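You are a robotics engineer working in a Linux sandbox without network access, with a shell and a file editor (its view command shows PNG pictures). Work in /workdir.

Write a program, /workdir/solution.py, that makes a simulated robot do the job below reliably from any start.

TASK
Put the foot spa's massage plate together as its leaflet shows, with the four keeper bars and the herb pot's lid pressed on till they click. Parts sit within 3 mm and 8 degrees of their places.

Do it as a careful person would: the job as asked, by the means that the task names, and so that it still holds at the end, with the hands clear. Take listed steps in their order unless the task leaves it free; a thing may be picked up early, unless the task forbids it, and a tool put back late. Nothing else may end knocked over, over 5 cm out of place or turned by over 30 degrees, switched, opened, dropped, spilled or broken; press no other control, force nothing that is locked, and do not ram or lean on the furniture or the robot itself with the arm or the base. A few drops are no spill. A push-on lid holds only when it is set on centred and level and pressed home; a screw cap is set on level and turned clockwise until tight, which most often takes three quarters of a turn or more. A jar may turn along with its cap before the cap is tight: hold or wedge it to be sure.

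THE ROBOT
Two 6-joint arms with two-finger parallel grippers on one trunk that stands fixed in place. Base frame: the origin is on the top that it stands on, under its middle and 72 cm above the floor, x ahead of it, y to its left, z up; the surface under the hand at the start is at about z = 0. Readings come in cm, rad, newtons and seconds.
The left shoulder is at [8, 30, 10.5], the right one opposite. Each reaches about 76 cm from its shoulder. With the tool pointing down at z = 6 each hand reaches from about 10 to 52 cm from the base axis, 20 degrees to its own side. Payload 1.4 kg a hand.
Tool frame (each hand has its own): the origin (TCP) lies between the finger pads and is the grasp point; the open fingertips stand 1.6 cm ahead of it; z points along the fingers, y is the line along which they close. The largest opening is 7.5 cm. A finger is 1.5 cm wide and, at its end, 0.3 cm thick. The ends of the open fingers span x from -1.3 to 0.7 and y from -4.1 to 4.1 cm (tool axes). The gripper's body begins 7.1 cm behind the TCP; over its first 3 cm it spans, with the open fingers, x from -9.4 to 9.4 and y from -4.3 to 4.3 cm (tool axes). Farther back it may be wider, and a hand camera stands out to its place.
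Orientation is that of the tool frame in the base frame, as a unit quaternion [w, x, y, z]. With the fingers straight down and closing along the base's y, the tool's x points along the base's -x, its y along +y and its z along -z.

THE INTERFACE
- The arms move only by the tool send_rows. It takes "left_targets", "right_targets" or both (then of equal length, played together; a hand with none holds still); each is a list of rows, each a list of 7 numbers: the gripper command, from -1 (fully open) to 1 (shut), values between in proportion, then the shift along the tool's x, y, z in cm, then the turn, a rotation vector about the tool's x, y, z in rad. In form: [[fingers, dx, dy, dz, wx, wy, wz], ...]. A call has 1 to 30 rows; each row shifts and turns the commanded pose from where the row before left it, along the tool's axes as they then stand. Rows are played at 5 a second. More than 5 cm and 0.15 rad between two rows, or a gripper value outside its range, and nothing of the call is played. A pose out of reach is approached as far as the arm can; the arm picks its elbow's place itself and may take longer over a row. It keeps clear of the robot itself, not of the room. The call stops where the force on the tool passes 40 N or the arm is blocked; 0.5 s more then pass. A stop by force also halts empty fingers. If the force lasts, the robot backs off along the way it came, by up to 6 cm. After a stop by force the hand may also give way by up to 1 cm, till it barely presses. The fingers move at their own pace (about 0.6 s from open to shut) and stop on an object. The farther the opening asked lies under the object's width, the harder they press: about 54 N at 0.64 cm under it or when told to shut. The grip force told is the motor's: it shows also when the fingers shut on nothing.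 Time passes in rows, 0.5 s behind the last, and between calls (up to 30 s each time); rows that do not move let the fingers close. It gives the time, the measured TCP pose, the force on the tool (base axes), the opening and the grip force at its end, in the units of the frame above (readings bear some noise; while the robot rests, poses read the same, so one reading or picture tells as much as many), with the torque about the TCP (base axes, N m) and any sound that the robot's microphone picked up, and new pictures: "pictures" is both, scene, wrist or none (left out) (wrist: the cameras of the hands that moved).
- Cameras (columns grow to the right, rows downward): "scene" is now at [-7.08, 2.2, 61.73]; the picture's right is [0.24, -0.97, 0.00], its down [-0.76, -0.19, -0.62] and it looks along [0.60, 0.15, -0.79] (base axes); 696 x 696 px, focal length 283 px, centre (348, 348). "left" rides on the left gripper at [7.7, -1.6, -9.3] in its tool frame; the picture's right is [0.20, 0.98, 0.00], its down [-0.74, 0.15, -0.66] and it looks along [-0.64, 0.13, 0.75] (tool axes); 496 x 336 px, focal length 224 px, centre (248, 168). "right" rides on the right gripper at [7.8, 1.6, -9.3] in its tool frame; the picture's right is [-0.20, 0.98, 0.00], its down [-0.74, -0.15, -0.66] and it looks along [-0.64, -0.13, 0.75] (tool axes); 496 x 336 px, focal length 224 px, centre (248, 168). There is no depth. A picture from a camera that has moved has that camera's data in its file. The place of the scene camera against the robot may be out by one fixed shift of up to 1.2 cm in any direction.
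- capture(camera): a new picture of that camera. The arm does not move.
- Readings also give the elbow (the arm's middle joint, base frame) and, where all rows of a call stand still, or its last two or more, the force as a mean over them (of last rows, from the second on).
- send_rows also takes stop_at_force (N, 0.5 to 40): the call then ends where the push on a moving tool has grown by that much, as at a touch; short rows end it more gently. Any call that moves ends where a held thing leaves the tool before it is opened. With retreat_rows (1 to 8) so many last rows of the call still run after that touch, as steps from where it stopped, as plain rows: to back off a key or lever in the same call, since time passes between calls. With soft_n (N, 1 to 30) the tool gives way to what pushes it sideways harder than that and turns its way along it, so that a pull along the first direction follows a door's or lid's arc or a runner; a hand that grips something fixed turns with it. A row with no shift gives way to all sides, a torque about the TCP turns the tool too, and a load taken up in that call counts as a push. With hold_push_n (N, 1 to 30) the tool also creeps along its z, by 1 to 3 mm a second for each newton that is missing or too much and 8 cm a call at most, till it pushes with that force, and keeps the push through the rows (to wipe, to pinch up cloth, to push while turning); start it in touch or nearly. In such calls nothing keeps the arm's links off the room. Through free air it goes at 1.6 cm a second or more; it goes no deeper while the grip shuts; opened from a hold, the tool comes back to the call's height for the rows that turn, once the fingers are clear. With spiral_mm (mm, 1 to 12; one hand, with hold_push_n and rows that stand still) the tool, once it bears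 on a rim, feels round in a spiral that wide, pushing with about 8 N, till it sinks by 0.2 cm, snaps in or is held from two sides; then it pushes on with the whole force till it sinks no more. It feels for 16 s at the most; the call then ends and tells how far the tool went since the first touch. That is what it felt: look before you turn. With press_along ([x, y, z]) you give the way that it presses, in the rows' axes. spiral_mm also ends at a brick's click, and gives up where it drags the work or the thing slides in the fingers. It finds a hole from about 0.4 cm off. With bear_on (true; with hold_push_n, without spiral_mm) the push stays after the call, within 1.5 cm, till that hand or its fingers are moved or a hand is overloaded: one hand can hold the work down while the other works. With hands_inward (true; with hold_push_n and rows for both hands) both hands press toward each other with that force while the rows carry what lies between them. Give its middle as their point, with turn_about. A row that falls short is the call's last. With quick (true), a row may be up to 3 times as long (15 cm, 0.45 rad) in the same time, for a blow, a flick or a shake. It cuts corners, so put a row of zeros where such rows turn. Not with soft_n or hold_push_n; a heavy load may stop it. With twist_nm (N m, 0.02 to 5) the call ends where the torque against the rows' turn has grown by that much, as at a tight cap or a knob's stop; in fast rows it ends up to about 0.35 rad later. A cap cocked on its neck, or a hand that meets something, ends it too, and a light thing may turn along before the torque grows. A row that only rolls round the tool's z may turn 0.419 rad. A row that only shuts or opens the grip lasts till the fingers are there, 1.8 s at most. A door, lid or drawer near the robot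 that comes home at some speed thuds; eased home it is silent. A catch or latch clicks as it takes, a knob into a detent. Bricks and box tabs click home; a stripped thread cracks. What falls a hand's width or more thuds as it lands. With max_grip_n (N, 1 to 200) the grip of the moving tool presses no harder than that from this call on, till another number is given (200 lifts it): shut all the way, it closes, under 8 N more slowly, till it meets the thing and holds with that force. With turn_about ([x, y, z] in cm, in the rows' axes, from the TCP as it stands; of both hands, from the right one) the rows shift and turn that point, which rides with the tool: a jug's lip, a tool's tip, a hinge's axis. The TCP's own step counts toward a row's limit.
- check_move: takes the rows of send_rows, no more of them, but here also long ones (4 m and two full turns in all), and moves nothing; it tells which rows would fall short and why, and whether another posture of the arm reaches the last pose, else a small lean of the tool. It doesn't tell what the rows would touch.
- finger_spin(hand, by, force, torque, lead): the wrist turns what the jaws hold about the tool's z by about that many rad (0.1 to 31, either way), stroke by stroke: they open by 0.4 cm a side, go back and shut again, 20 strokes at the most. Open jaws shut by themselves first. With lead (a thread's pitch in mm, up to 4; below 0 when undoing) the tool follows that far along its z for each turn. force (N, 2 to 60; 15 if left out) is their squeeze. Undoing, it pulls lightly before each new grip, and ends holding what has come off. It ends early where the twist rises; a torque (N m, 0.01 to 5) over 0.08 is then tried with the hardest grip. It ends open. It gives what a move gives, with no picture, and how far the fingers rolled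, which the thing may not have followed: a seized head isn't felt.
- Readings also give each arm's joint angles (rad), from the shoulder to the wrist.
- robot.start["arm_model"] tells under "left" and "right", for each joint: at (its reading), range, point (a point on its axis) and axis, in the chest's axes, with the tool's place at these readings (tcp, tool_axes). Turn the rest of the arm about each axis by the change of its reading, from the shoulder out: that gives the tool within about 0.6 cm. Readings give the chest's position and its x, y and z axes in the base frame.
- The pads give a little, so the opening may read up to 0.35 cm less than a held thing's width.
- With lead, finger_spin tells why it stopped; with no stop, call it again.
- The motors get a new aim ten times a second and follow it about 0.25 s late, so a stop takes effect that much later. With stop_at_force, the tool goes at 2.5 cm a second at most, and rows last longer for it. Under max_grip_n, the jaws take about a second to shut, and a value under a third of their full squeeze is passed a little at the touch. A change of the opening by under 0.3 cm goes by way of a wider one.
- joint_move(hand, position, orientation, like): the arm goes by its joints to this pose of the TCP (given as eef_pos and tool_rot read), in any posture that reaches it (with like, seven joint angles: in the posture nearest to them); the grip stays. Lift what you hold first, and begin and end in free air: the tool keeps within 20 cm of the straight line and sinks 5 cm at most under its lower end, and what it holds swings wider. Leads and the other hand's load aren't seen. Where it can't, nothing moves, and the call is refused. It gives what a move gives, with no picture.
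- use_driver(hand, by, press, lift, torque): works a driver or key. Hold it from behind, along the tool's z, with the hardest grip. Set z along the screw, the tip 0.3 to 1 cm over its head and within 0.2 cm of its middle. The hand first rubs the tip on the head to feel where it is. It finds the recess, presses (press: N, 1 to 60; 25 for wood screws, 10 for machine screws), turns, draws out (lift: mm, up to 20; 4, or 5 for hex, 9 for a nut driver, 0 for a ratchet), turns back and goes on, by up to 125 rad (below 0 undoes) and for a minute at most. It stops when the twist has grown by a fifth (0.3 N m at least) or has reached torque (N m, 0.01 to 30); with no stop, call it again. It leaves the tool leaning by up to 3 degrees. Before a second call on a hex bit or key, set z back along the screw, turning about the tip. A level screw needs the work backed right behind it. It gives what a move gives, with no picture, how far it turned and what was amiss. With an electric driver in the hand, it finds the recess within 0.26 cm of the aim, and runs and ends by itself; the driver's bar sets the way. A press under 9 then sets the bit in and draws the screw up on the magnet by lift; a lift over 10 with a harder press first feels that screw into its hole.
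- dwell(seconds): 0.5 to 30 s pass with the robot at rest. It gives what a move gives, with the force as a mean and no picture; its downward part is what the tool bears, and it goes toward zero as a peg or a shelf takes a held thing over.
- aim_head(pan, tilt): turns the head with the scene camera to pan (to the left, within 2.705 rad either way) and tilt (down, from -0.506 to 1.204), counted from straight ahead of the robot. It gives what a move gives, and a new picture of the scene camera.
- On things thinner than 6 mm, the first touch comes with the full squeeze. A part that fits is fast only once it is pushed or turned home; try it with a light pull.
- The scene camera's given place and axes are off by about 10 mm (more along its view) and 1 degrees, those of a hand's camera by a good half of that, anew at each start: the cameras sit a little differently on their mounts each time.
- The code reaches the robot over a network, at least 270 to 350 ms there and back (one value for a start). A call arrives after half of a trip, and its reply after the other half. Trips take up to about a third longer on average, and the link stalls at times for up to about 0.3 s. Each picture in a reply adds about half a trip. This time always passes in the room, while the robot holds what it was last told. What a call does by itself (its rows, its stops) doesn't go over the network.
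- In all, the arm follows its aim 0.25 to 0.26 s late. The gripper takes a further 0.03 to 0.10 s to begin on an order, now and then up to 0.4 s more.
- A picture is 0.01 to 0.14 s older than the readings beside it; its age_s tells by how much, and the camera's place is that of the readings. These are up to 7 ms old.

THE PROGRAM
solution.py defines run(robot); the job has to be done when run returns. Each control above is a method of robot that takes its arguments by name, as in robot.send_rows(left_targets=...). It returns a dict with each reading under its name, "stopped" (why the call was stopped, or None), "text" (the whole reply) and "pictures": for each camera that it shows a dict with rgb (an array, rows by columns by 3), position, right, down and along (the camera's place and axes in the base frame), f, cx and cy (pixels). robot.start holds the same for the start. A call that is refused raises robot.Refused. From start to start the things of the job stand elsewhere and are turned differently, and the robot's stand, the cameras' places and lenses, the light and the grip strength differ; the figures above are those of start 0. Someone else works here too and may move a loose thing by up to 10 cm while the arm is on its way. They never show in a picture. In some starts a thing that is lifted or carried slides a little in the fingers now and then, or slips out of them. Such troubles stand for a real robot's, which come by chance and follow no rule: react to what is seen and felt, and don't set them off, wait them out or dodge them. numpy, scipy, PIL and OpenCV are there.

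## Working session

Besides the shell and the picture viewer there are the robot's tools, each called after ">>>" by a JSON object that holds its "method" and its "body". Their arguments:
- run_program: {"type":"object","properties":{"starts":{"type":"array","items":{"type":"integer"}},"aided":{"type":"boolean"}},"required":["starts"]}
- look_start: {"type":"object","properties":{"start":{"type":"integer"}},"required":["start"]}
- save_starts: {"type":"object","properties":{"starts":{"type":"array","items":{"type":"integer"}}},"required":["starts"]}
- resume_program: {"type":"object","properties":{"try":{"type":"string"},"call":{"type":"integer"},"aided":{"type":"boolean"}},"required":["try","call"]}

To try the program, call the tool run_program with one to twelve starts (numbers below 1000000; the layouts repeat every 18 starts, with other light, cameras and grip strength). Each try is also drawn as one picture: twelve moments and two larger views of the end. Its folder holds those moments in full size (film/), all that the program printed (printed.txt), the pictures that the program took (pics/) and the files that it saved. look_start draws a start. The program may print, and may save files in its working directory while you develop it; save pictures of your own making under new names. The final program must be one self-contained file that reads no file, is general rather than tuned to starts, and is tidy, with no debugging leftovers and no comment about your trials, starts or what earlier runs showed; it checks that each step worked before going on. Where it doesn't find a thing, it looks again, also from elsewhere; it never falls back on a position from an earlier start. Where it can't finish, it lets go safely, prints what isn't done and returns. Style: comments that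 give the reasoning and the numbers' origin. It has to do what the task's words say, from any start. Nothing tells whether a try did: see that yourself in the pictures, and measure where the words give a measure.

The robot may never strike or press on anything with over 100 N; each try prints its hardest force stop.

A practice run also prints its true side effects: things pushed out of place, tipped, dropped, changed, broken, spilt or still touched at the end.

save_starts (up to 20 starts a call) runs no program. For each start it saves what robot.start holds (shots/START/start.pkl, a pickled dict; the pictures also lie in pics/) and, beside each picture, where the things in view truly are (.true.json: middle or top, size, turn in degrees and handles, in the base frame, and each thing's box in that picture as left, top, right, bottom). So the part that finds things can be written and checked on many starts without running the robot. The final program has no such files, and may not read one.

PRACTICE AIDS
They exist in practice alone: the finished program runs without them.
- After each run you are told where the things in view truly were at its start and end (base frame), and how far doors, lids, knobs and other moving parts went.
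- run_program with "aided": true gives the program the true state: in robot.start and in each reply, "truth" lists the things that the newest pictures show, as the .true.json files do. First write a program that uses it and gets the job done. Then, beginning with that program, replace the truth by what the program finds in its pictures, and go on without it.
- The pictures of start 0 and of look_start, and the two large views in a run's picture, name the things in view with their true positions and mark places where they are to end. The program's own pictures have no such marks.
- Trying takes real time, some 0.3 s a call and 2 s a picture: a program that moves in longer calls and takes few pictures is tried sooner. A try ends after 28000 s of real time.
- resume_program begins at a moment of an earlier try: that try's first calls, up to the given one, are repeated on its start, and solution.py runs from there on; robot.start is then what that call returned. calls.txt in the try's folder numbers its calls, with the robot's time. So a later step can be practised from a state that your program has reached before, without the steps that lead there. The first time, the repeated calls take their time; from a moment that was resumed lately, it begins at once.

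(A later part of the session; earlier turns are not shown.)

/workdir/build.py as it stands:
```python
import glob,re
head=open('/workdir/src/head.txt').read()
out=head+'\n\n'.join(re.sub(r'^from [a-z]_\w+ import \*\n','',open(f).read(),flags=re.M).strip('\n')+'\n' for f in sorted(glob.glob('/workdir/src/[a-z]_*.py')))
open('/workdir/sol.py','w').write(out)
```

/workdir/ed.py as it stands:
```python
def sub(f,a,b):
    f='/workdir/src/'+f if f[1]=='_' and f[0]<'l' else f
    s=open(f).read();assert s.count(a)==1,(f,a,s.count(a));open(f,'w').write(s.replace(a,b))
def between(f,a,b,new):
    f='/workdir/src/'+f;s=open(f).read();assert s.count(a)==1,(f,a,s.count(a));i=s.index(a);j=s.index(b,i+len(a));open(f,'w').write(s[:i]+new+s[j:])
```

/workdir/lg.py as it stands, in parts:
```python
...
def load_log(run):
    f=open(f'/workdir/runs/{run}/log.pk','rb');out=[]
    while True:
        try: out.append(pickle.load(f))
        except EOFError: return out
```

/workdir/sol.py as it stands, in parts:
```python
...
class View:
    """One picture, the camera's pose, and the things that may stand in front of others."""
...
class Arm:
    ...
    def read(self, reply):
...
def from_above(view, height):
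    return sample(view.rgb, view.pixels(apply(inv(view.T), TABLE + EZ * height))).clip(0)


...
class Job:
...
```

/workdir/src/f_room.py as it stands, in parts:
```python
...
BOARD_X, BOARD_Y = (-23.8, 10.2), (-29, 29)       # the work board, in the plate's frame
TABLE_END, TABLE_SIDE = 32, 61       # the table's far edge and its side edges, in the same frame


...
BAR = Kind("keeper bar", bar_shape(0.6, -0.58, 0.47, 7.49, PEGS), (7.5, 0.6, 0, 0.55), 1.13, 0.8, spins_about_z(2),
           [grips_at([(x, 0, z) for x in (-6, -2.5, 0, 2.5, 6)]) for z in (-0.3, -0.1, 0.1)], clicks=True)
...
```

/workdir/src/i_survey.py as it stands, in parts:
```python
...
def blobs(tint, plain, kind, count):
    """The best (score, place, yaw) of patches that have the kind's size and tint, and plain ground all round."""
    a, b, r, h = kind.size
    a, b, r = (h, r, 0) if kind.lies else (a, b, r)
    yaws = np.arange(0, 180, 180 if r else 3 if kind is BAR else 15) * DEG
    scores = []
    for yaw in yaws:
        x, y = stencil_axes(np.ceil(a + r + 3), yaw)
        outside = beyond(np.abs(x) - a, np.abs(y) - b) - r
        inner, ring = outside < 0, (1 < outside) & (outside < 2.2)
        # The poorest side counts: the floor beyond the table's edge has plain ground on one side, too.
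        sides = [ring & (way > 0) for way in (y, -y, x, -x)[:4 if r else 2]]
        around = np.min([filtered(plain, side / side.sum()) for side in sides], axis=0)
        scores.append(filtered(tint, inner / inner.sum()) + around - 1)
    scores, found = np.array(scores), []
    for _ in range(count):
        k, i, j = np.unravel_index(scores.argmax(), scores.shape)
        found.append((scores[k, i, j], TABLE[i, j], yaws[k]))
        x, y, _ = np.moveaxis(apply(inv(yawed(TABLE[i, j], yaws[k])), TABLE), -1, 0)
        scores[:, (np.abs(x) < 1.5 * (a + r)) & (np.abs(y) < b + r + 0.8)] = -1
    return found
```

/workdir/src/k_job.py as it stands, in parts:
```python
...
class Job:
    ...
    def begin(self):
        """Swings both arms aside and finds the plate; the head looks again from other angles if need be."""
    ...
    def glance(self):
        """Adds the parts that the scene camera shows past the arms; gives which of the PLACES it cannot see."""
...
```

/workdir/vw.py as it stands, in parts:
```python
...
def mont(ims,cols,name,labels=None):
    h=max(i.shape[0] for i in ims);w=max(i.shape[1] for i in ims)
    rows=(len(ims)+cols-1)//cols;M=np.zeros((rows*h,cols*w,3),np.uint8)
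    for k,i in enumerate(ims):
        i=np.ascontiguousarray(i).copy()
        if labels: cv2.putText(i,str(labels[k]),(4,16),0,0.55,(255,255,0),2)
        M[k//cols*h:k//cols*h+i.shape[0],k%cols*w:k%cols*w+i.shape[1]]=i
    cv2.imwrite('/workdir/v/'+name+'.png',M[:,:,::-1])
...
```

```bash
cd /workdir && python3 - <<'E'
from ed import *
sub('f_room.py','''TABLE_END, TABLE_SIDE = 32, 61       # the table's far edge and its side edges, in the same frame
''','''TABLE_END, TABLE_SIDE = 31, 58.5     # just inside the table's far edge and side edges, in the same frame
''')
E
python3 build.py; cat > t4.py <<'E'
from rp import *
ims=[];names=[]
ob=sol.blobs
def blobs(tint,plain,kind,count):
    f=ob(tint,plain,kind,count)
    if kind is BAR:
        print('   ',[(round(float(s),2),p[:2].round(0).tolist()) for s,p,y in f]);ims.append(np.ascontiguousarray((np.dstack([tint,plain,0*tint]).clip(0,1)*255).astype(np.uint8)[::-1,::-1]));names.append('')
    return f
sol.blobs=blobs
L=load_log('023_start70');C=[e for e in L if e[0]=='call']
class R:
    start=L[0][1];Refused=Exception;i=0
    def __getattr__(s,n):
        def f(**k):
            while C[R.i][2]!=n: R.i+=1
            R.i+=1;return C[R.i-1][4]
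        return f
J=Job(R());J.begin();b=J.bench
for e in C:
    if e[2]=='capture':
        for a in J.arms: a.read([x for x in C if x[1]<e[1] and x[2]=='send_rows'][-1][4])
        b.loose=[];J.glance();ims.append(np.ascontiguousarray(from_above(View(e[4]['pictures']['scene'],J.scene),1.6).astype(np.uint8)[::-1,::-1]));names.append('')
mont(ims,2,'a',names)
E
python3 t4.py
```

```text
    [(0.9, [28.0, -43.0]), (0.88, [32.0, 0.0]), (0.78, [22.0, 0.0]), (0.34, [30.0, -38.0]), (0.22, [20.0, -4.0]), (0.21, [33.0, -5.0])]
    [(0.9, [28.0, -43.0]), (0.83, [32.0, 0.0]), (0.78, [22.0, 0.0]), (0.33, [30.0, -38.0]), (0.24, [30.0, -5.0]), (0.22, [20.0, -4.0])]
    [(0.83, [32.0, 0.0]), (0.79, [22.0, 0.0]), (0.41, [10.0, -48.0]), (0.25, [20.0, -4.0]), (0.21, [30.0, 6.0]), (0.21, [34.0, 6.0])]
```

View /workdir/v/a.png

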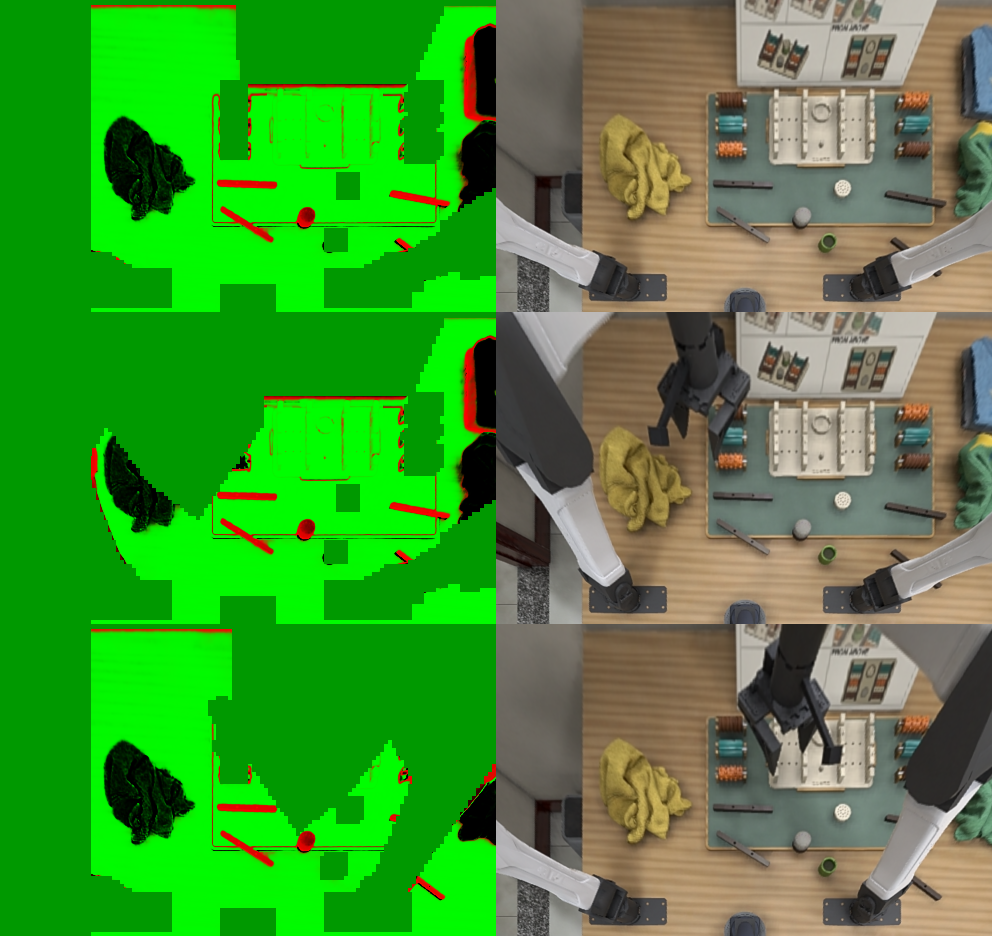

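```bash
cd /workdir && python3 - <<'E'
from ed import *
sub('f_room.py','TABLE_END, TABLE_SIDE = 31, 58.5 ','TABLE_END, TABLE_SIDE = 30, 58.5 ')
sub('i_survey.py','(np.abs(y) < b + r + 0.8)','(np.abs(y) < b + r + 1.3)')
E
python3 build.py; python3 t4.py; cat src/head.txt build.py; cat src/a_geo.py; sed -n '1,/^def refine/p' src/b_fit.py
```

```text
    [(0.9, [28.0, -43.0]), (0.88, [32.0, 0.0]), (0.78, [22.0, 0.0]), (0.23, [31.0, -36.0]), (0.19, [33.0, -8.0]), (0.18, [30.0, 8.0])]
    [(0.9, [28.0, -43.0]), (0.83, [32.0, 0.0]), (0.78, [22.0, 0.0]), (0.23, [31.0, -36.0]), (0.17, [46.0, -24.0]), (0.16, [22.0, -11.0])]
    [(0.83, [32.0, 0.0]), (0.79, [22.0, 0.0]), (0.41, [10.0, -48.0]), (0.18, [30.0, 8.0]), (0.17, [22.0, -10.0]), (0.16, [22.0, 5.0])]
"""Puts the foot spa's massage plate together in the order of its leaflet.

The scene camera finds the plate and the loose parts by colour.  The arms' readings are off by more
than the parts' clearances, so each hand's camera fits a model of the plate to its pictures, which
tells where the hand truly is, and a model of the part, which tells how that lies in the fingers.
Each part is lined up over its seat and lowered, or pressed till it clicks, and then looked at.
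After a slip, a miss or a stop, the table is surveyed again and the step is repeated.
"""
import glob,re
head=open('/workdir/src/head.txt').read()
out=head+'\n\n'.join(re.sub(r'^from [a-z]_\w+ import \*\n','',open(f).read(),flags=re.M).strip('\n')+'\n' for f in sorted(glob.glob('/workdir/src/[a-z]_*.py')))
open('/workdir/sol.py','w').write(out)
import copy
import functools
import itertools

import cv2
import numpy as np
from scipy.spatial import ConvexHull
from scipy.spatial.transform import Rotation

# --------------------------------------------------------------------------------------
# Poses: 4 x 4 matrices, lengths in cm.
# --------------------------------------------------------------------------------------

EX, EY, EZ = np.eye(3)
DEG = np.pi / 180
inv = np.linalg.inv
norm = np.linalg.norm


def unit(v):
    return v / (norm(v, axis=-1, keepdims=True) + 1e-12)


def rot(vector):
    return cv2.Rodrigues(np.asarray(vector, float))[0]


def rotvec(R):
    return Rotation.from_matrix(R).as_rotvec()


def pose(p=(0, 0, 0), R=np.eye(3)):
    T = np.eye(4)
    T[:3, :3], T[:3, 3] = R, p
    return T


def apply(T, points):
    return np.asarray(points, float) @ T[:3, :3].T + T[:3, 3]


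def shifted(T, shift):
    T = np.array(T)
    T[..., :3, 3] += shift
    return T


def nudged(T, twist):
    """T shifted by twist[:3] and turned about its own origin by twist[3:] (outer axes)."""
    return pose(T[:3, 3] + twist[:3], rot(twist[3:]) @ T[:3, :3])


def twist_between(A, B):
    """The twist that nudges A to B; either may be a row of poses."""
    turn = rotvec(B[..., :3, :3] @ np.swapaxes(A[..., :3, :3], -1, -2))
    return np.concatenate([B[..., :3, 3] - A[..., :3, 3], turn], axis=-1)


def turn_between(a, b):
    """The least turn that takes direction a to direction b."""
    axis = np.cross(a, b)
    return rot(unit(axis) * np.arctan2(norm(axis), a @ b))


def yawed(p, yaw):
    return pose(p, rot(EZ * yaw))


def yaw_of(T):
    return np.arctan2(T[1, 0], T[0, 0])
from a_geo import *
# --------------------------------------------------------------------------------------
# Model fitting: a thing's pose from the edges and dark spots that it shows in a picture.
# --------------------------------------------------------------------------------------


def edge_rows(points, along, bright):
    return np.hstack(np.broadcast_arrays(points, along, bright))


def arc_rows(middle, radius, bright, count, arc):
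    a = arc[0] + (np.arange(count) + 0.5) / count * (arc[1] - arc[0])
    out = np.c_[np.cos(a), np.sin(a), 0 * a]
    return edge_rows(middle + radius * out, np.cross(EZ, out), -bright * out)


class Shape:
    """What a thing shows (edges, outlines of round parts, dark spots) and what it hides."""

    def __init__(self, rough=0.0, filter_=None):
        self.edges = np.zeros((0, 9))    # point, direction, way to the brighter side
        self.folds = np.zeros((0, 15))   # the same, and the normals of the two faces that meet there
        self.spots = np.zeros((0, 4))    # middle, radius
        self.cones, self.caps, self.solids = [], [], []
        self.rough = rough               # by how many cm the true outline may stray from this one
        self.filter = filter_            # weights of red, green and blue that show the thing best

    def add(self, other, T):
        """Takes in another shape, one without round sides, that stands at the pose T."""
        def placed(rows):
            vectors = rows.reshape(len(rows), -1, 3) @ T[:3, :3].T
            vectors[:, 0] += T[:3, 3]
            return vectors.reshape(rows.shape)
        self.edges = np.vstack([self.edges, placed(other.edges)])
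        self.folds = np.vstack([self.folds, placed(other.folds)])
        self.spots = np.vstack([self.spots, np.c_[placed(other.spots[:, :3]), other.spots[:, 3]]])
        self.solids += [planes @ inv(T) for planes in other.solids]

    def line(self, a, b, bright=(0, 0, 0), count=None):
        a, b = np.array(a, float), np.array(b, float)
        count = count or max(2, round(norm(b - a) / 0.35))
        points = a + np.outer((np.arange(count) + 0.5) / count, b - a)
        self.edges = np.vstack([self.edges, edge_rows(points, unit(b - a), bright)])

    def fold(self, a, b, first, second, bright, count):
        """An edge between two faces of one colour: it counts only where it is outline."""
        points = np.linspace(a, b, count)
        rows = edge_rows(points, unit(points[-1] - points[0]), bright * (first + second))
        self.folds = np.vstack([self.folds, np.hstack([rows, np.tile(np.r_[first, second], (count, 1))])])

    def circle(self, middle, radius, bright=0, count=40, arc=(0, 2 * np.pi)):
        """A level circle; bright is 1 where its inside is the brighter side, -1 for its outside."""
        self.edges = np.vstack([self.edges, arc_rows(middle, radius, bright, count, arc)])

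    def cone(self, middle, low, high, bright=0, count=4):
        """The two outlines of an upright cone's side, between two (height, radius) pairs."""
        self.cones.append((np.array(middle, float), low, high, bright, count))

    def solid(self, corners):
        self.solids.append(np.unique(ConvexHull(corners).equations.round(5), axis=0))

    def box(self, xs, ys, zs):
        self.solid(list(itertools.product(xs, ys, zs)))

    def drum(self, middle, *levels):
        """An upright round solid through (height, radius) pairs."""
        a = np.arange(20) * np.pi / 10
        self.solid([(middle[0] + r * np.cos(t), middle[1] + r * np.sin(t), z)
                    for z, r in levels for t in a])

    def edges_from(self, eye):
        """All edge samples, with the outlines of round parts as they are seen from that point."""
        facing = (self.folds[:, 9:].reshape(-1, 2, 3) * (eye - self.folds[:, None, :3])).sum(axis=2) > 0
        parts = [self.edges, self.folds[facing[:, 0] != facing[:, 1], :9]]
        for middle, (z0, r0), (z1, r1), bright, count in self.cones:
            e, slope = eye - np.r_[middle, z0], (r1 - r0) / (z1 - z0)
            swing = np.arccos(np.clip((r0 + slope * e[2]) / (norm(e[:2]) + 1e-9), -1, 1))
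            t = (np.arange(count) + 0.5) / count
            for a in np.arctan2(e[1], e[0]) + np.array([-swing, swing]):
                out = np.array([np.cos(a), np.sin(a), 0])
                points = np.r_[middle, 0] + np.outer(r0 + t * (r1 - r0), out) + np.outer(z0 + t * (z1 - z0), EZ)
                parts.append(edge_rows(points, unit(EZ + slope * out), -bright * out))
        for z, near, far, bright in self.caps:       # a drum's end: only half of its circle is outline
            facing = (eye[2] - z) * z > 0
            a = np.arctan2(eye[1], eye[0]) + np.pi * facing
            parts.append(arc_rows((0, 0, z), near if facing else far, bright, 24, (a - 1.4, a + 1.4)))
        return np.vstack(parts)

    def hides(self, eye, points, grow):
        """Which points lie behind the solids, grown by that much (all in the shape's frame)."""
        if not self.solids or not len(points):
            return np.zeros(len(points), bool)
        planes = np.vstack(self.solids)
        first = np.cumsum([0] + [len(s) for s in self.solids[:-1]])
        rate = (points - eye) @ planes[:, :3].T
        rate[np.abs(rate) < 1e-9] = 1e-9
        t = (grow - planes[:, 3] - planes[:, :3] @ eye) / rate
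        enter = np.maximum.reduceat(np.where(rate < 0, t, 0), first, axis=1)
        leave = np.minimum.reduceat(np.where(rate > 0, t, 1), first, axis=1)
        return (enter < leave).any(axis=1)


class View:
    """One picture, the camera's pose, and the things that may stand in front of others."""

    def __init__(self, picture, T=None, screens=()):
        self.rgb = cv2.GaussianBlur(picture["rgb"].astype(np.float32), (0, 0), 0.6)
        self.cache = {}
        self.f = picture["f"]
        self.centre = np.array([picture["cx"], picture["cy"]]) - 0.5
        axes = np.array([picture["right"], picture["down"], picture["along"]]).T
        self.told = pose(picture["position"], Rotation.from_matrix(axes).as_matrix())
        self.T = self.told if T is None else T
        self.screens = list(screens)     # (shape, pose in the camera's frame, margin)

    def image(self, shape):
        """The picture through the shape's filter."""
        if shape.filter is None:
            return self.rgb
        if shape.filter not in self.cache:
            self.cache[shape.filter] = np.maximum(self.rgb @ np.float32(shape.filter), 0)[..., None].repeat(3, axis=2)
        return self.cache[shape.filter]

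    def pixels(self, points):
        """Pixels of points given in the camera's frame."""
        return self.f * points[..., :2] / np.maximum(points[..., 2:], 0.1) + self.centre

    def inside(self, points, border=3):
        uv = self.pixels(points)
        size = np.array(self.rgb.shape[1::-1]) - 1
        return (points[:, 2] > 2) & (uv > border).all(axis=1) & (uv < size - border).all(axis=1)

    def shows(self, shape, M, points):
        """Which of a shape's points can be seen; M is its pose in the camera's frame."""
        seen = self.inside(apply(M, points))
        for other, N, grow in [(shape, M, -0.03)] + self.screens:
            to_other = inv(N)
            seen[seen] = ~other.hides(to_other[:3, 3], apply(to_other @ M, points[seen]), grow)
        return seen

    def outline(self, shape, M):
        """The visible edge samples: rows, pixels, normals in the picture and whether those
        point to the brighter side (1) or that isn't known (0)."""
        rows = shape.edges_from(inv(M)[:3, 3])
        rows = rows[self.shows(shape, M, rows[:, :3])]
        uv = self.pixels(apply(M, rows[:, :3]))
        along = self.pixels(apply(M, rows[:, :3] + 0.01 * rows[:, 3:6])) - uv
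        normal = unit(along)[:, ::-1] * [1, -1]
        across = self.pixels(apply(M, rows[:, :3] + 0.01 * rows[:, 6:9])) - uv
        side = np.sign((across * normal).sum(axis=1))
        normal[side < 0] *= -1
        return rows, uv, normal, np.abs(side)


def sample(image, uv):
    """The picture's values between its pixels."""
    flat = uv.reshape(len(uv), -1, 2).astype(np.float32)
    values = cv2.remap(image, flat, None, cv2.INTER_CUBIC, borderMode=cv2.BORDER_REPLICATE)
    return values.reshape(uv.shape[:-1] + image.shape[2:])


def find_edges(image, uv, normal, signed, reach):
    """Across each sample, the offset in pixels of the likeliest colour step, and its strength."""
    steps = np.arange(-reach - 1, reach + 1.01, 0.5)
    along = normal[:, ::-1] * [1, -1]
    grid = (uv[:, None, None] + steps[None, :, None, None] * normal[:, None, None]
            + np.array([-1, 0, 1])[None, None, :, None] * along[:, None, None])
    profile = sample(image, grid).mean(axis=2)
    slope = profile[:, 2:] - profile[:, :-2]
    size = norm(slope, axis=2) / np.sqrt(3)
    size[(signed[:, None] > 0) & (slope.sum(axis=2) < 0)] = 0
    left, mid, right = size[:, :-2], size[:, 1:-1], size[:, 2:]
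    where = steps[2:-2] + 0.25 * (left - right) / np.minimum(left - 2 * mid + right, -1e-6)
    # Contrast counts relative to the brightness, so that edges in shadow weigh as much.
    strength = mid / (20 + profile.mean(axis=2)[:, 2:-2])
    liking = np.where((mid >= left) & (mid > right), np.sqrt(strength), 0)
    best = (liking * np.exp(-0.5 * (np.clip(where, -99, 99) / (0.6 * reach)) ** 2)).argmax(axis=1)
    each = np.arange(len(uv))
    return where[each, best], liking[each, best] ** 2


def find_spots(image, uv, radius, reach):
    """The middle of the dark spot nearest to each pixel, and how much darker than its rim it is."""
    found, depth = uv.copy(), np.zeros(len(uv))
    for i, (at, r) in enumerate(zip(uv, radius)):
        half = int(reach + 2 * r + 4)
        patch = cv2.getRectSubPix(image, (2 * half + 1, 2 * half + 1), tuple(at.round()))
        log = np.log(patch.mean(axis=2) + 10)
        dark = cv2.GaussianBlur(log, (0, 0), 1.1 * r + 0.6) - cv2.GaussianBlur(log, (0, 0), 0.55 * r + 0.2)
        y, x = np.mgrid[-half:half + 1, -half:half + 1]
        peaks = (dark == cv2.dilate(dark, np.ones((3, 3)))) & (np.hypot(x, y) <= reach + 0.8)
        liking = np.where(peaks, dark * np.exp(-0.5 * (x * x + y * y) / (reach + 1) ** 2), 0)
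        v, u = np.unravel_index(liking.argmax(), liking.shape)
        if liking[v, u] > 0:
            near = np.hypot(x - x[v, u], y - y[v, u]) <= 1.2 * r + 1
            mass = np.maximum(dark - 0.4 * dark[v, u], 0) * near
            found[i] = at.round() + [(mass * x).sum() / mass.sum(), (mass * y).sum() / mass.sum()]
            depth[i] = dark[v, u]
    return found, depth


def matches(view, shape, M, reach):
    """Pairs of model and picture: (model points, pixels, normals, weights)."""
    rows, uv, normal, signed = view.outline(shape, M)
    out = [(np.zeros((0, 3)), np.zeros((0, 2)), np.zeros((0, 2)), np.zeros(0))]
    if len(rows):
        offset, strength = find_edges(view.image(shape), uv, normal, signed, reach)
        # Below 1 % of contrast a step is grain; from 5 % on it is a sure edge.
        weight = np.clip((strength - 0.01) / 0.04, 0, 1)
        out.append((rows[:, :3], uv + np.where(weight > 0, offset, 0)[:, None] * normal, normal, weight))
    spots = shape.spots
    if len(spots):
        rim = spots[:, None, :3] + spots[:, None, 3:] * np.array([EX, -EX, EY, -EY])
        spots = spots[view.shows(shape, M, rim.reshape(-1, 3)).reshape(-1, 4).all(axis=1)]
    if len(spots):
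        points = apply(M, spots[:, :3])
        found, depth = find_spots(view.rgb, view.pixels(points), 0.85 * view.f * spots[:, 3] / points[:, 2], reach)
        # A spot's middle averages over its whole rim: it is worth about four edge samples.
        weight = 4 * np.clip((depth - 0.03) / 0.05, 0, 1)
        for normal in np.eye(2):
            out.append((spots[:, :3], found, np.tile(normal, (len(spots), 1)), weight))
    return [np.concatenate(column) for column in zip(*out)]


def misfit(view, M, points, found, normal):
    """Distances in pixels, and their rates for a twist of M in the camera's axes."""
    X = apply(M, points)
    error = ((view.pixels(X) - found) * normal).sum(axis=1)
    rate = np.c_[normal, -(normal * X[:, :2]).sum(axis=1) / X[:, 2]] * (view.f / X[:, 2:])
    return error, np.c_[rate, np.cross(X - M[:3, 3], rate)]


def spread(shift, turn, axes=np.eye(3)):
    """The information matrix of a pose that is known to so many cm and degrees along these axes."""
    sigma = np.r_[np.ones(3) * shift, np.ones(3) * turn * DEG]
    B = np.kron(np.eye(2), axes)
    return B @ np.diag(sigma ** -2.0) @ B.T


def lever(T, point):
    """The matrix that turns a twist of the pose T into the same twist taken at that point."""
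    return np.block([[np.eye(3), np.cross(np.eye(3), T[:3, 3] - point)], [np.zeros((3, 3)), np.eye(3)]])


class Fit:
    """A fitted pose T, the share of its visible samples that the picture bears out, and their number."""

    def __init__(self, T, share, count, information):
        self.T, self.share, self.count, self.information = T, share, count, information
        self.merit = share * count ** 0.25       # of two equally clean fits, the one that explains more is the likelier
        self.is_sure = share > 0.8 and count > 40


def refine(view, shape, T, expected, information, reaches=(6, 4, 3, 2, 2)):
```

```bash
cd /workdir && cat src/c_shapes.py; awk 'length>120 {print FILENAME": "FNR": "$0}' src/*.py
```

```text
from b_fit import *
# --------------------------------------------------------------------------------------
# The things' shapes, measured in close-up pictures.  The plate's frame has its origin on the
# mat under its middle, x toward its far edge and z up.
# --------------------------------------------------------------------------------------

MAT = 0.9                            # the work board's thickness
SLAB, WALL, SLOT, PEG = 0.6, 3.0, 2.02, 3.8   # heights of floor, walls, slot floors and peg tips
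WALLS, LANES, SLOTS, PEGS = (-11.5, -4.5, 4.5, 11.5), (-8, 8), (-5, 0, 5), (-2.5, 2.5)
POST, RING, POST_TOP, RING_TOP = (-4, 0), (4, 0), 1.77, 1.28
CHEEKS = list(itertools.product((-6, 0, 6), (-25.95, -19.05, 19.05, 25.95)))  # of the loose rollers' cradles


def plate_shape():
    s = Shape()
    for y in WALLS:
        s.box((-7.5, 7.5), (y - 0.5, y + 0.5), (0, SLOT))
        for a, b in ((-7.5, -5.62), (-4.38, -0.62), (0.62, 4.38), (5.62, 7.5)):
            # The slots are 0.84 wide and open out by 0.2 a side at the top.
            s.solid([(x, y + side, z) for side in (-0.5, 0.5) for z, more in ((WALL, 0), (WALL - 0.2, 0.2), (SLAB, 0.2))
                     for x in (max(a - more, -7.5), min(b + more, 7.5))])
            for k in (-1, 1):
                s.line((a, y + k / 2, WALL), (b, y + k / 2, WALL), -k * EY)
        for k in (-1, 1):
            s.line((-7.5, y + k / 2, SLAB), (7.5, y + k / 2, SLAB), k * EY, 30)
            s.line((7.5 * k, y - 0.5, WALL), (7.5 * k, y + 0.5, WALL), -k * EX)
            s.line((7.5 * k, y - 0.5, SLAB), (7.5 * k, y + 0.5, SLAB), k * EX)
            for x in (-7.5, 7.5):
                s.line((x, y + k / 2, SLAB + 0.1), (x, y + k / 2, WALL - 0.1), count=5)
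            for x in SLOTS:
                s.line((x - 0.32, y + k / 2, SLOT), (x + 0.32, y + k / 2, SLOT))
                for side in (-0.42, 0.42):
                    s.line((x + side, y + k / 2, SLOT + 0.1), (x + side, y + k / 2, WALL - 0.3))
        for x in PEGS:
            s.cone((x, y), (WALL + 0.1, 0.25), (WALL + 0.45, 0.25), count=2)
    for k in (-1, 1):
        s.line((8.5 * k, -11.5, SLAB), (8.5 * k, 11.5, SLAB), -k * EX, 50)
        s.line((-7, 13 * k, SLAB), (7, 13 * k, SLAB), -k * EY, 30)
        for j in (-1, 1):            # cleats hide the middle of the lower rim
            s.line((8.5 * k, 6.5 * j, 0.15), (8.5 * k, 11.5 * j, 0.15), -k * EX)
            s.line((3.5 * j, 13 * k, 0.15), (7 * j, 13 * k, 0.15), -k * EY)
    corners = [(7, 11.5), (-7, 11.5), (-7, -11.5), (7, -11.5)]
    for i, corner in enumerate(corners):
        for z in (0.15, SLAB):
            s.circle((*corner, z), 1.5, 1, 6, (i * np.pi / 2, (i + 1) * np.pi / 2))
    s.solid([(x + 1.5 * np.cos(a), y + 1.5 * np.sin(a), z) for x, y in corners
             for a in np.arange(12) * np.pi / 6 for z in (0, SLAB)])
    for radius, side in ((2.3, 1), (1.945, -1)):
        s.circle((*RING, RING_TOP), radius, side, 32)
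        s.circle((*RING, SLAB), radius, -side, 32)
    for a in np.arange(8) * np.pi / 4:
        s.solid([(RING[0] + r * np.cos(a + b), r * np.sin(a + b), z)
                 for r in (2.1, 2.3) for b in (0, np.pi / 4) for z in (0, RING_TOP)])
    s.cone(POST, (SLAB + 0.1, 0.585), (POST_TOP - 0.25, 0.585), count=3)
    s.circle((*POST, SLAB), 0.585, -1, 12)
    s.circle((*POST, POST_TOP), 0.485, 1, 12)
    s.drum(POST, (0, 0.585), (POST_TOP - 0.2, 0.585), (POST_TOP, 0.485))
    s.spots = np.array([(x, y + d, SLAB, 0.25) for x in PEGS for y in LANES for d in (-1.8, 0, 1.8)])
    return s


def board_shape():
    """The mat on the work board and the plate's outline: what can be made out from afar."""
    s = Shape(filter_=(2.5, -1.9, 0))            # darkens the green mat, not wood and white
    for x, k in ((-23.1, -1), (9.55, 1)):
        s.line((x, -27, 0), (x, 27, 0), k * EX, 70)
        s.line((-22, 28.37 * k, 0), (8.5, 28.37 * k, 0), k * EY, 45)
        s.line((-7, 13 * k, 0.3), (7, 13 * k, 0.3), -k * EY, 20)
    s.line((-8.5, -11.5, 0.2), (-8.5, 11.5, 0.2), EX, 30)
    s.box((-7.5, 7.5), (-12, 12), (1, WALL))
    return s


BOARD = board_shape()


# A finger's outline in the tool's frame as (x, distance from its gripping face, z).
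FINGER_BACK = [(0.47, 0.32, 1.64), (0.49, 0.8, -1.11), (0.47, 2.39, -4.84)]
FINGER_FLARE = [(0.48, -0.02, 1.46), (-0.64, 0.05, 1.64), (-1.93, 0.06, 0.24), (-5.41, 0.31, -3.57)]


@functools.lru_cache(maxsize=8)
def hand_shape(opening):
    s = Shape()
    for side in (-1, 1):
        def placed(points):
            return (np.array(points, float) + EY * opening / 2) * [1, side, 1]
        for chain in (placed(FINGER_BACK), placed(FINGER_FLARE)):
            for a, b in zip(chain, chain[1:]):
                s.line(a, b)
        waist = [(0.49, 0, -1.11), FINGER_BACK[1], (-3.2, 0.1, -1.11), (-3.2, 0.4, -1.11)]
        s.solid(placed(waist + FINGER_FLARE[:3] + [FINGER_BACK[0], (-0.64, 0.3, 1.64), (0.48, 0, 1.64)]))
        s.solid(placed(waist + [FINGER_BACK[2], FINGER_FLARE[3]]
                       + [(x, y, -7) for x in (0.5, -8) for y in (0.3, 2.45)]))
    s.box((-9, 0.5), (-4.5, 4.5), (-14, -5.9))
    return s


PLATE = plate_shape()


# Each loose part has its origin in its middle.  Round parts have their axis along z; a bar is
# long along x.
def roller_shape(side, near, far, rough, filter_):
    """A roller seen through a filter that turns its colour black and leaves its steel pins bright."""
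    s = Shape(rough, filter_)
    s.cone((0, 0), (-2.4, side), (2.4, side), -1, 16)
    for k in (-1, 1):
        s.caps.append((2.85 * k, near, far, -1))
        s.cone((0, 0), *sorted([(2.9 * k, 0.29), (3.7 * k, 0.29)]), 1, 6)
        s.circle((0, 0, 2.85 * k), 0.29, 1, 20)
    s.drum((0, 0), (-2.85, near), (2.85, near))
    s.drum((0, 0), (-3.9, 0.29), (3.9, 0.29))
    return s


def bar_shape(side, bottom, top, end, rims):
    """A bar is glossy: its sides mirror what is near, and its top may outshine the ground."""
    s = Shape()
    for k in (-1, 1):
        s.line((-7.1, side * k, top), (7.1, side * k, top), count=28)
        s.fold((-7, side * k, bottom), (7, side * k, bottom), -EZ, k * EY, 0, 14)
        for z, face in ((bottom, -EZ), (top, EZ)):
            s.fold((end * k, -0.28, z), (end * k, 0.28, z), face, k * EX, 1, 9)
    s.solid([(a * x, b * y, z) for a, b in itertools.product((-1, 1), (-1, 1))
             for x, y in ((end, 0.3), (7.2, side)) for z in (bottom, top)])
    for x in rims:
        s.spots = np.vstack([s.spots, (x, 0, top + 0.03, 0.28)])
        s.circle((x, 0, top), 0.28, count=18)
    return s


BAR_ON_SIDE = bar_shape(0.54, -0.55, 0.65, 7.36, ())        # its corners are rounded the other way


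def pot_shape():
    s = Shape()
    s.circle((0, 0, 1.33), 1.884)
    s.circle((0, 0, 1.25), 1.48)
    s.circle((0, 0, 0.4), 1.41, count=24)        # the herbs' level
    s.circle((0, 0, -1.37), 1.87)
    s.cone((0, 0), (-1.1, 1.86), (1.2, 1.86), count=8)
    s.drum((0, 0), (-1.42, 1.87), (0.4, 1.87))
    for a in np.arange(12) * np.pi / 6:
        s.solid([(r * np.cos(a + b), r * np.sin(a + b), z)
                 for r in (1.6, 1.88) for b in (0, np.pi / 6) for z in (0, 1.31)])
    return s


def pumice_shape():
    """The dark foot is smooth and round; the domed stone on it is less even, so it has fewer samples."""
    s = Shape()
    s.circle((0, 0, -1.71), 2.09, count=60)
    s.circle((0, 0, -0.27), 2.03, count=60)
    s.cone((0, 0), (-1.6, 2.09), (-0.5, 2.09), count=6)
    s.cone((0, 0), (-0.1, 2.01), (0.6, 2.01), count=4)
    s.caps.append((1.14, 1.78, 1.78, 0))
    s.drum((0, 0), (-1.71, 2.09), (-0.38, 2.09))
    s.drum((0, 0), (-0.27, 1.94), (0.8, 1.94), (1.24, 1.48))
    return s


def lid_shape():
    s = Shape()
    levels = (-0.29, 1.99), (0.56, 1.99), (0.77, 1.81)
    for z, radius in levels:
        s.circle((0, 0, z), radius)
    s.cone((0, 0), (-0.1, 1.99), (0.55, 1.99), count=3)
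    s.drum((0, 0), *levels)
    s.spots = np.array([(r * np.cos(a), r * np.sin(a), 0.78, 0.14)
                        for r, count in ((0.6, 6), (1.3, 12)) for a in np.arange(count) * 2 * np.pi / count])
    return s


def cradle_shape():
    s = Shape()
    for x, y in CHEEKS:
        for a, b, top in ((-1.3, 1.3, 1.4), (-1.3, -0.62, 1.9), (0.62, 1.3, 1.9)):
            s.box((x + a, x + b), (y - 0.3, y + 0.3), (0, top))
    return s


CRADLES = cradle_shape()
src/d_chain.py: 50:         return apply(self.base, np.stack([flat.imag * np.cos(q[..., :1]), flat.imag * np.sin(q[..., :1]), flat.real], -1))
src/f_room.py: 46:            + [b for y in (-30, 30) for b in (drum_block((6, y), 3.5, 14), box_block((4.2, 7.8), (y - 9, y + 9), (0, 5)))])
src/f_room.py: 139:     return Kind(colour + " roller", roller_shape(*outline), (0, 0, 1.5, 2.85), 2.95, 2.2, spins, grips, rot(EX * np.pi / 2))
src/j_bench.py: 99:         leans = yawed(T[:3, 3], yaw_of(T)) @ turns(1, np.arange(-8, 8.1, 0.5) * DEG)[:, None] @ turns(0, np.arange(-30, 31, 3) * DEG)
src/j_bench.py: 101:         underside = np.array(list(itertools.product(np.linspace(-7.4, 7.4, 38), np.linspace(-0.6, 0.6, 7), [-BAR.height], [1])))
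src/j_bench.py: 197:             edge = np.argmax([x.mean() - BOARD_X[1], BOARD_X[0] - x.mean(), y.mean() - BOARD_Y[1], BOARD_Y[0] - y.mean()])
src/j_bench.py: 218:         yaws = range(-30, 30, 10) if kind is LID else (-12, -6, 0, 6, 12) if kind.lies else (0,) if kind.round else (-4, 0, 4)
src/j_bench.py: 226:                            [nudged(T, np.r_[0, 0, 0, T[:3, 2] * yaw * DEG if kind is LID else EZ * yaw * DEG]) for yaw in yaws],
src/j_bench.py: 238:             rest = self.settled(shifted(fit.T, (fit.T[:3, 3] - eye) * (rest[2, 3] - fit.T[2, 3]) / (fit.T[2, 3] - eye[2])))
src/j_bench.py: 239:             tight = refine(view, shape, rest, rest, spread([1, 1, 0.03 if view.fixed else 0.08], [1, 0.3, 9], rest[:3, :3]))
src/j_bench.py: 306:         for hold, slack, depths in ((arm.hold, [0.12, 0.06, 0.12], [0]), (first_hold, [1, 0.06, 0.6], [-0.4, 0.2, 0.8])):
src/k_job.py: 435:         arm.glide((shifted(T, -0.5 * EZ), 0.25), (shifted(T, step - 0.5 * EZ), 0.25), (shifted(T, step + STANDOFF * EZ), 0.7))
src/k_job.py: 449:         seats = sorted((seat for seat in self.bench.filled() if seat.kind.clicks), key=lambda seat: norm(seat.T[:3, 3] - place))
src/k_job.py: 497:             if bench.missing(part.kind) > 0 and all(norm(part.T[:3, 3] - other.T[:3, 3]) > 2.5 for other in bench.loose):
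src/k_job.py: 555:         print("not done: " + ", ".join(left) if left else "done: all parts are in place, and the bars and the lid clicked")
```

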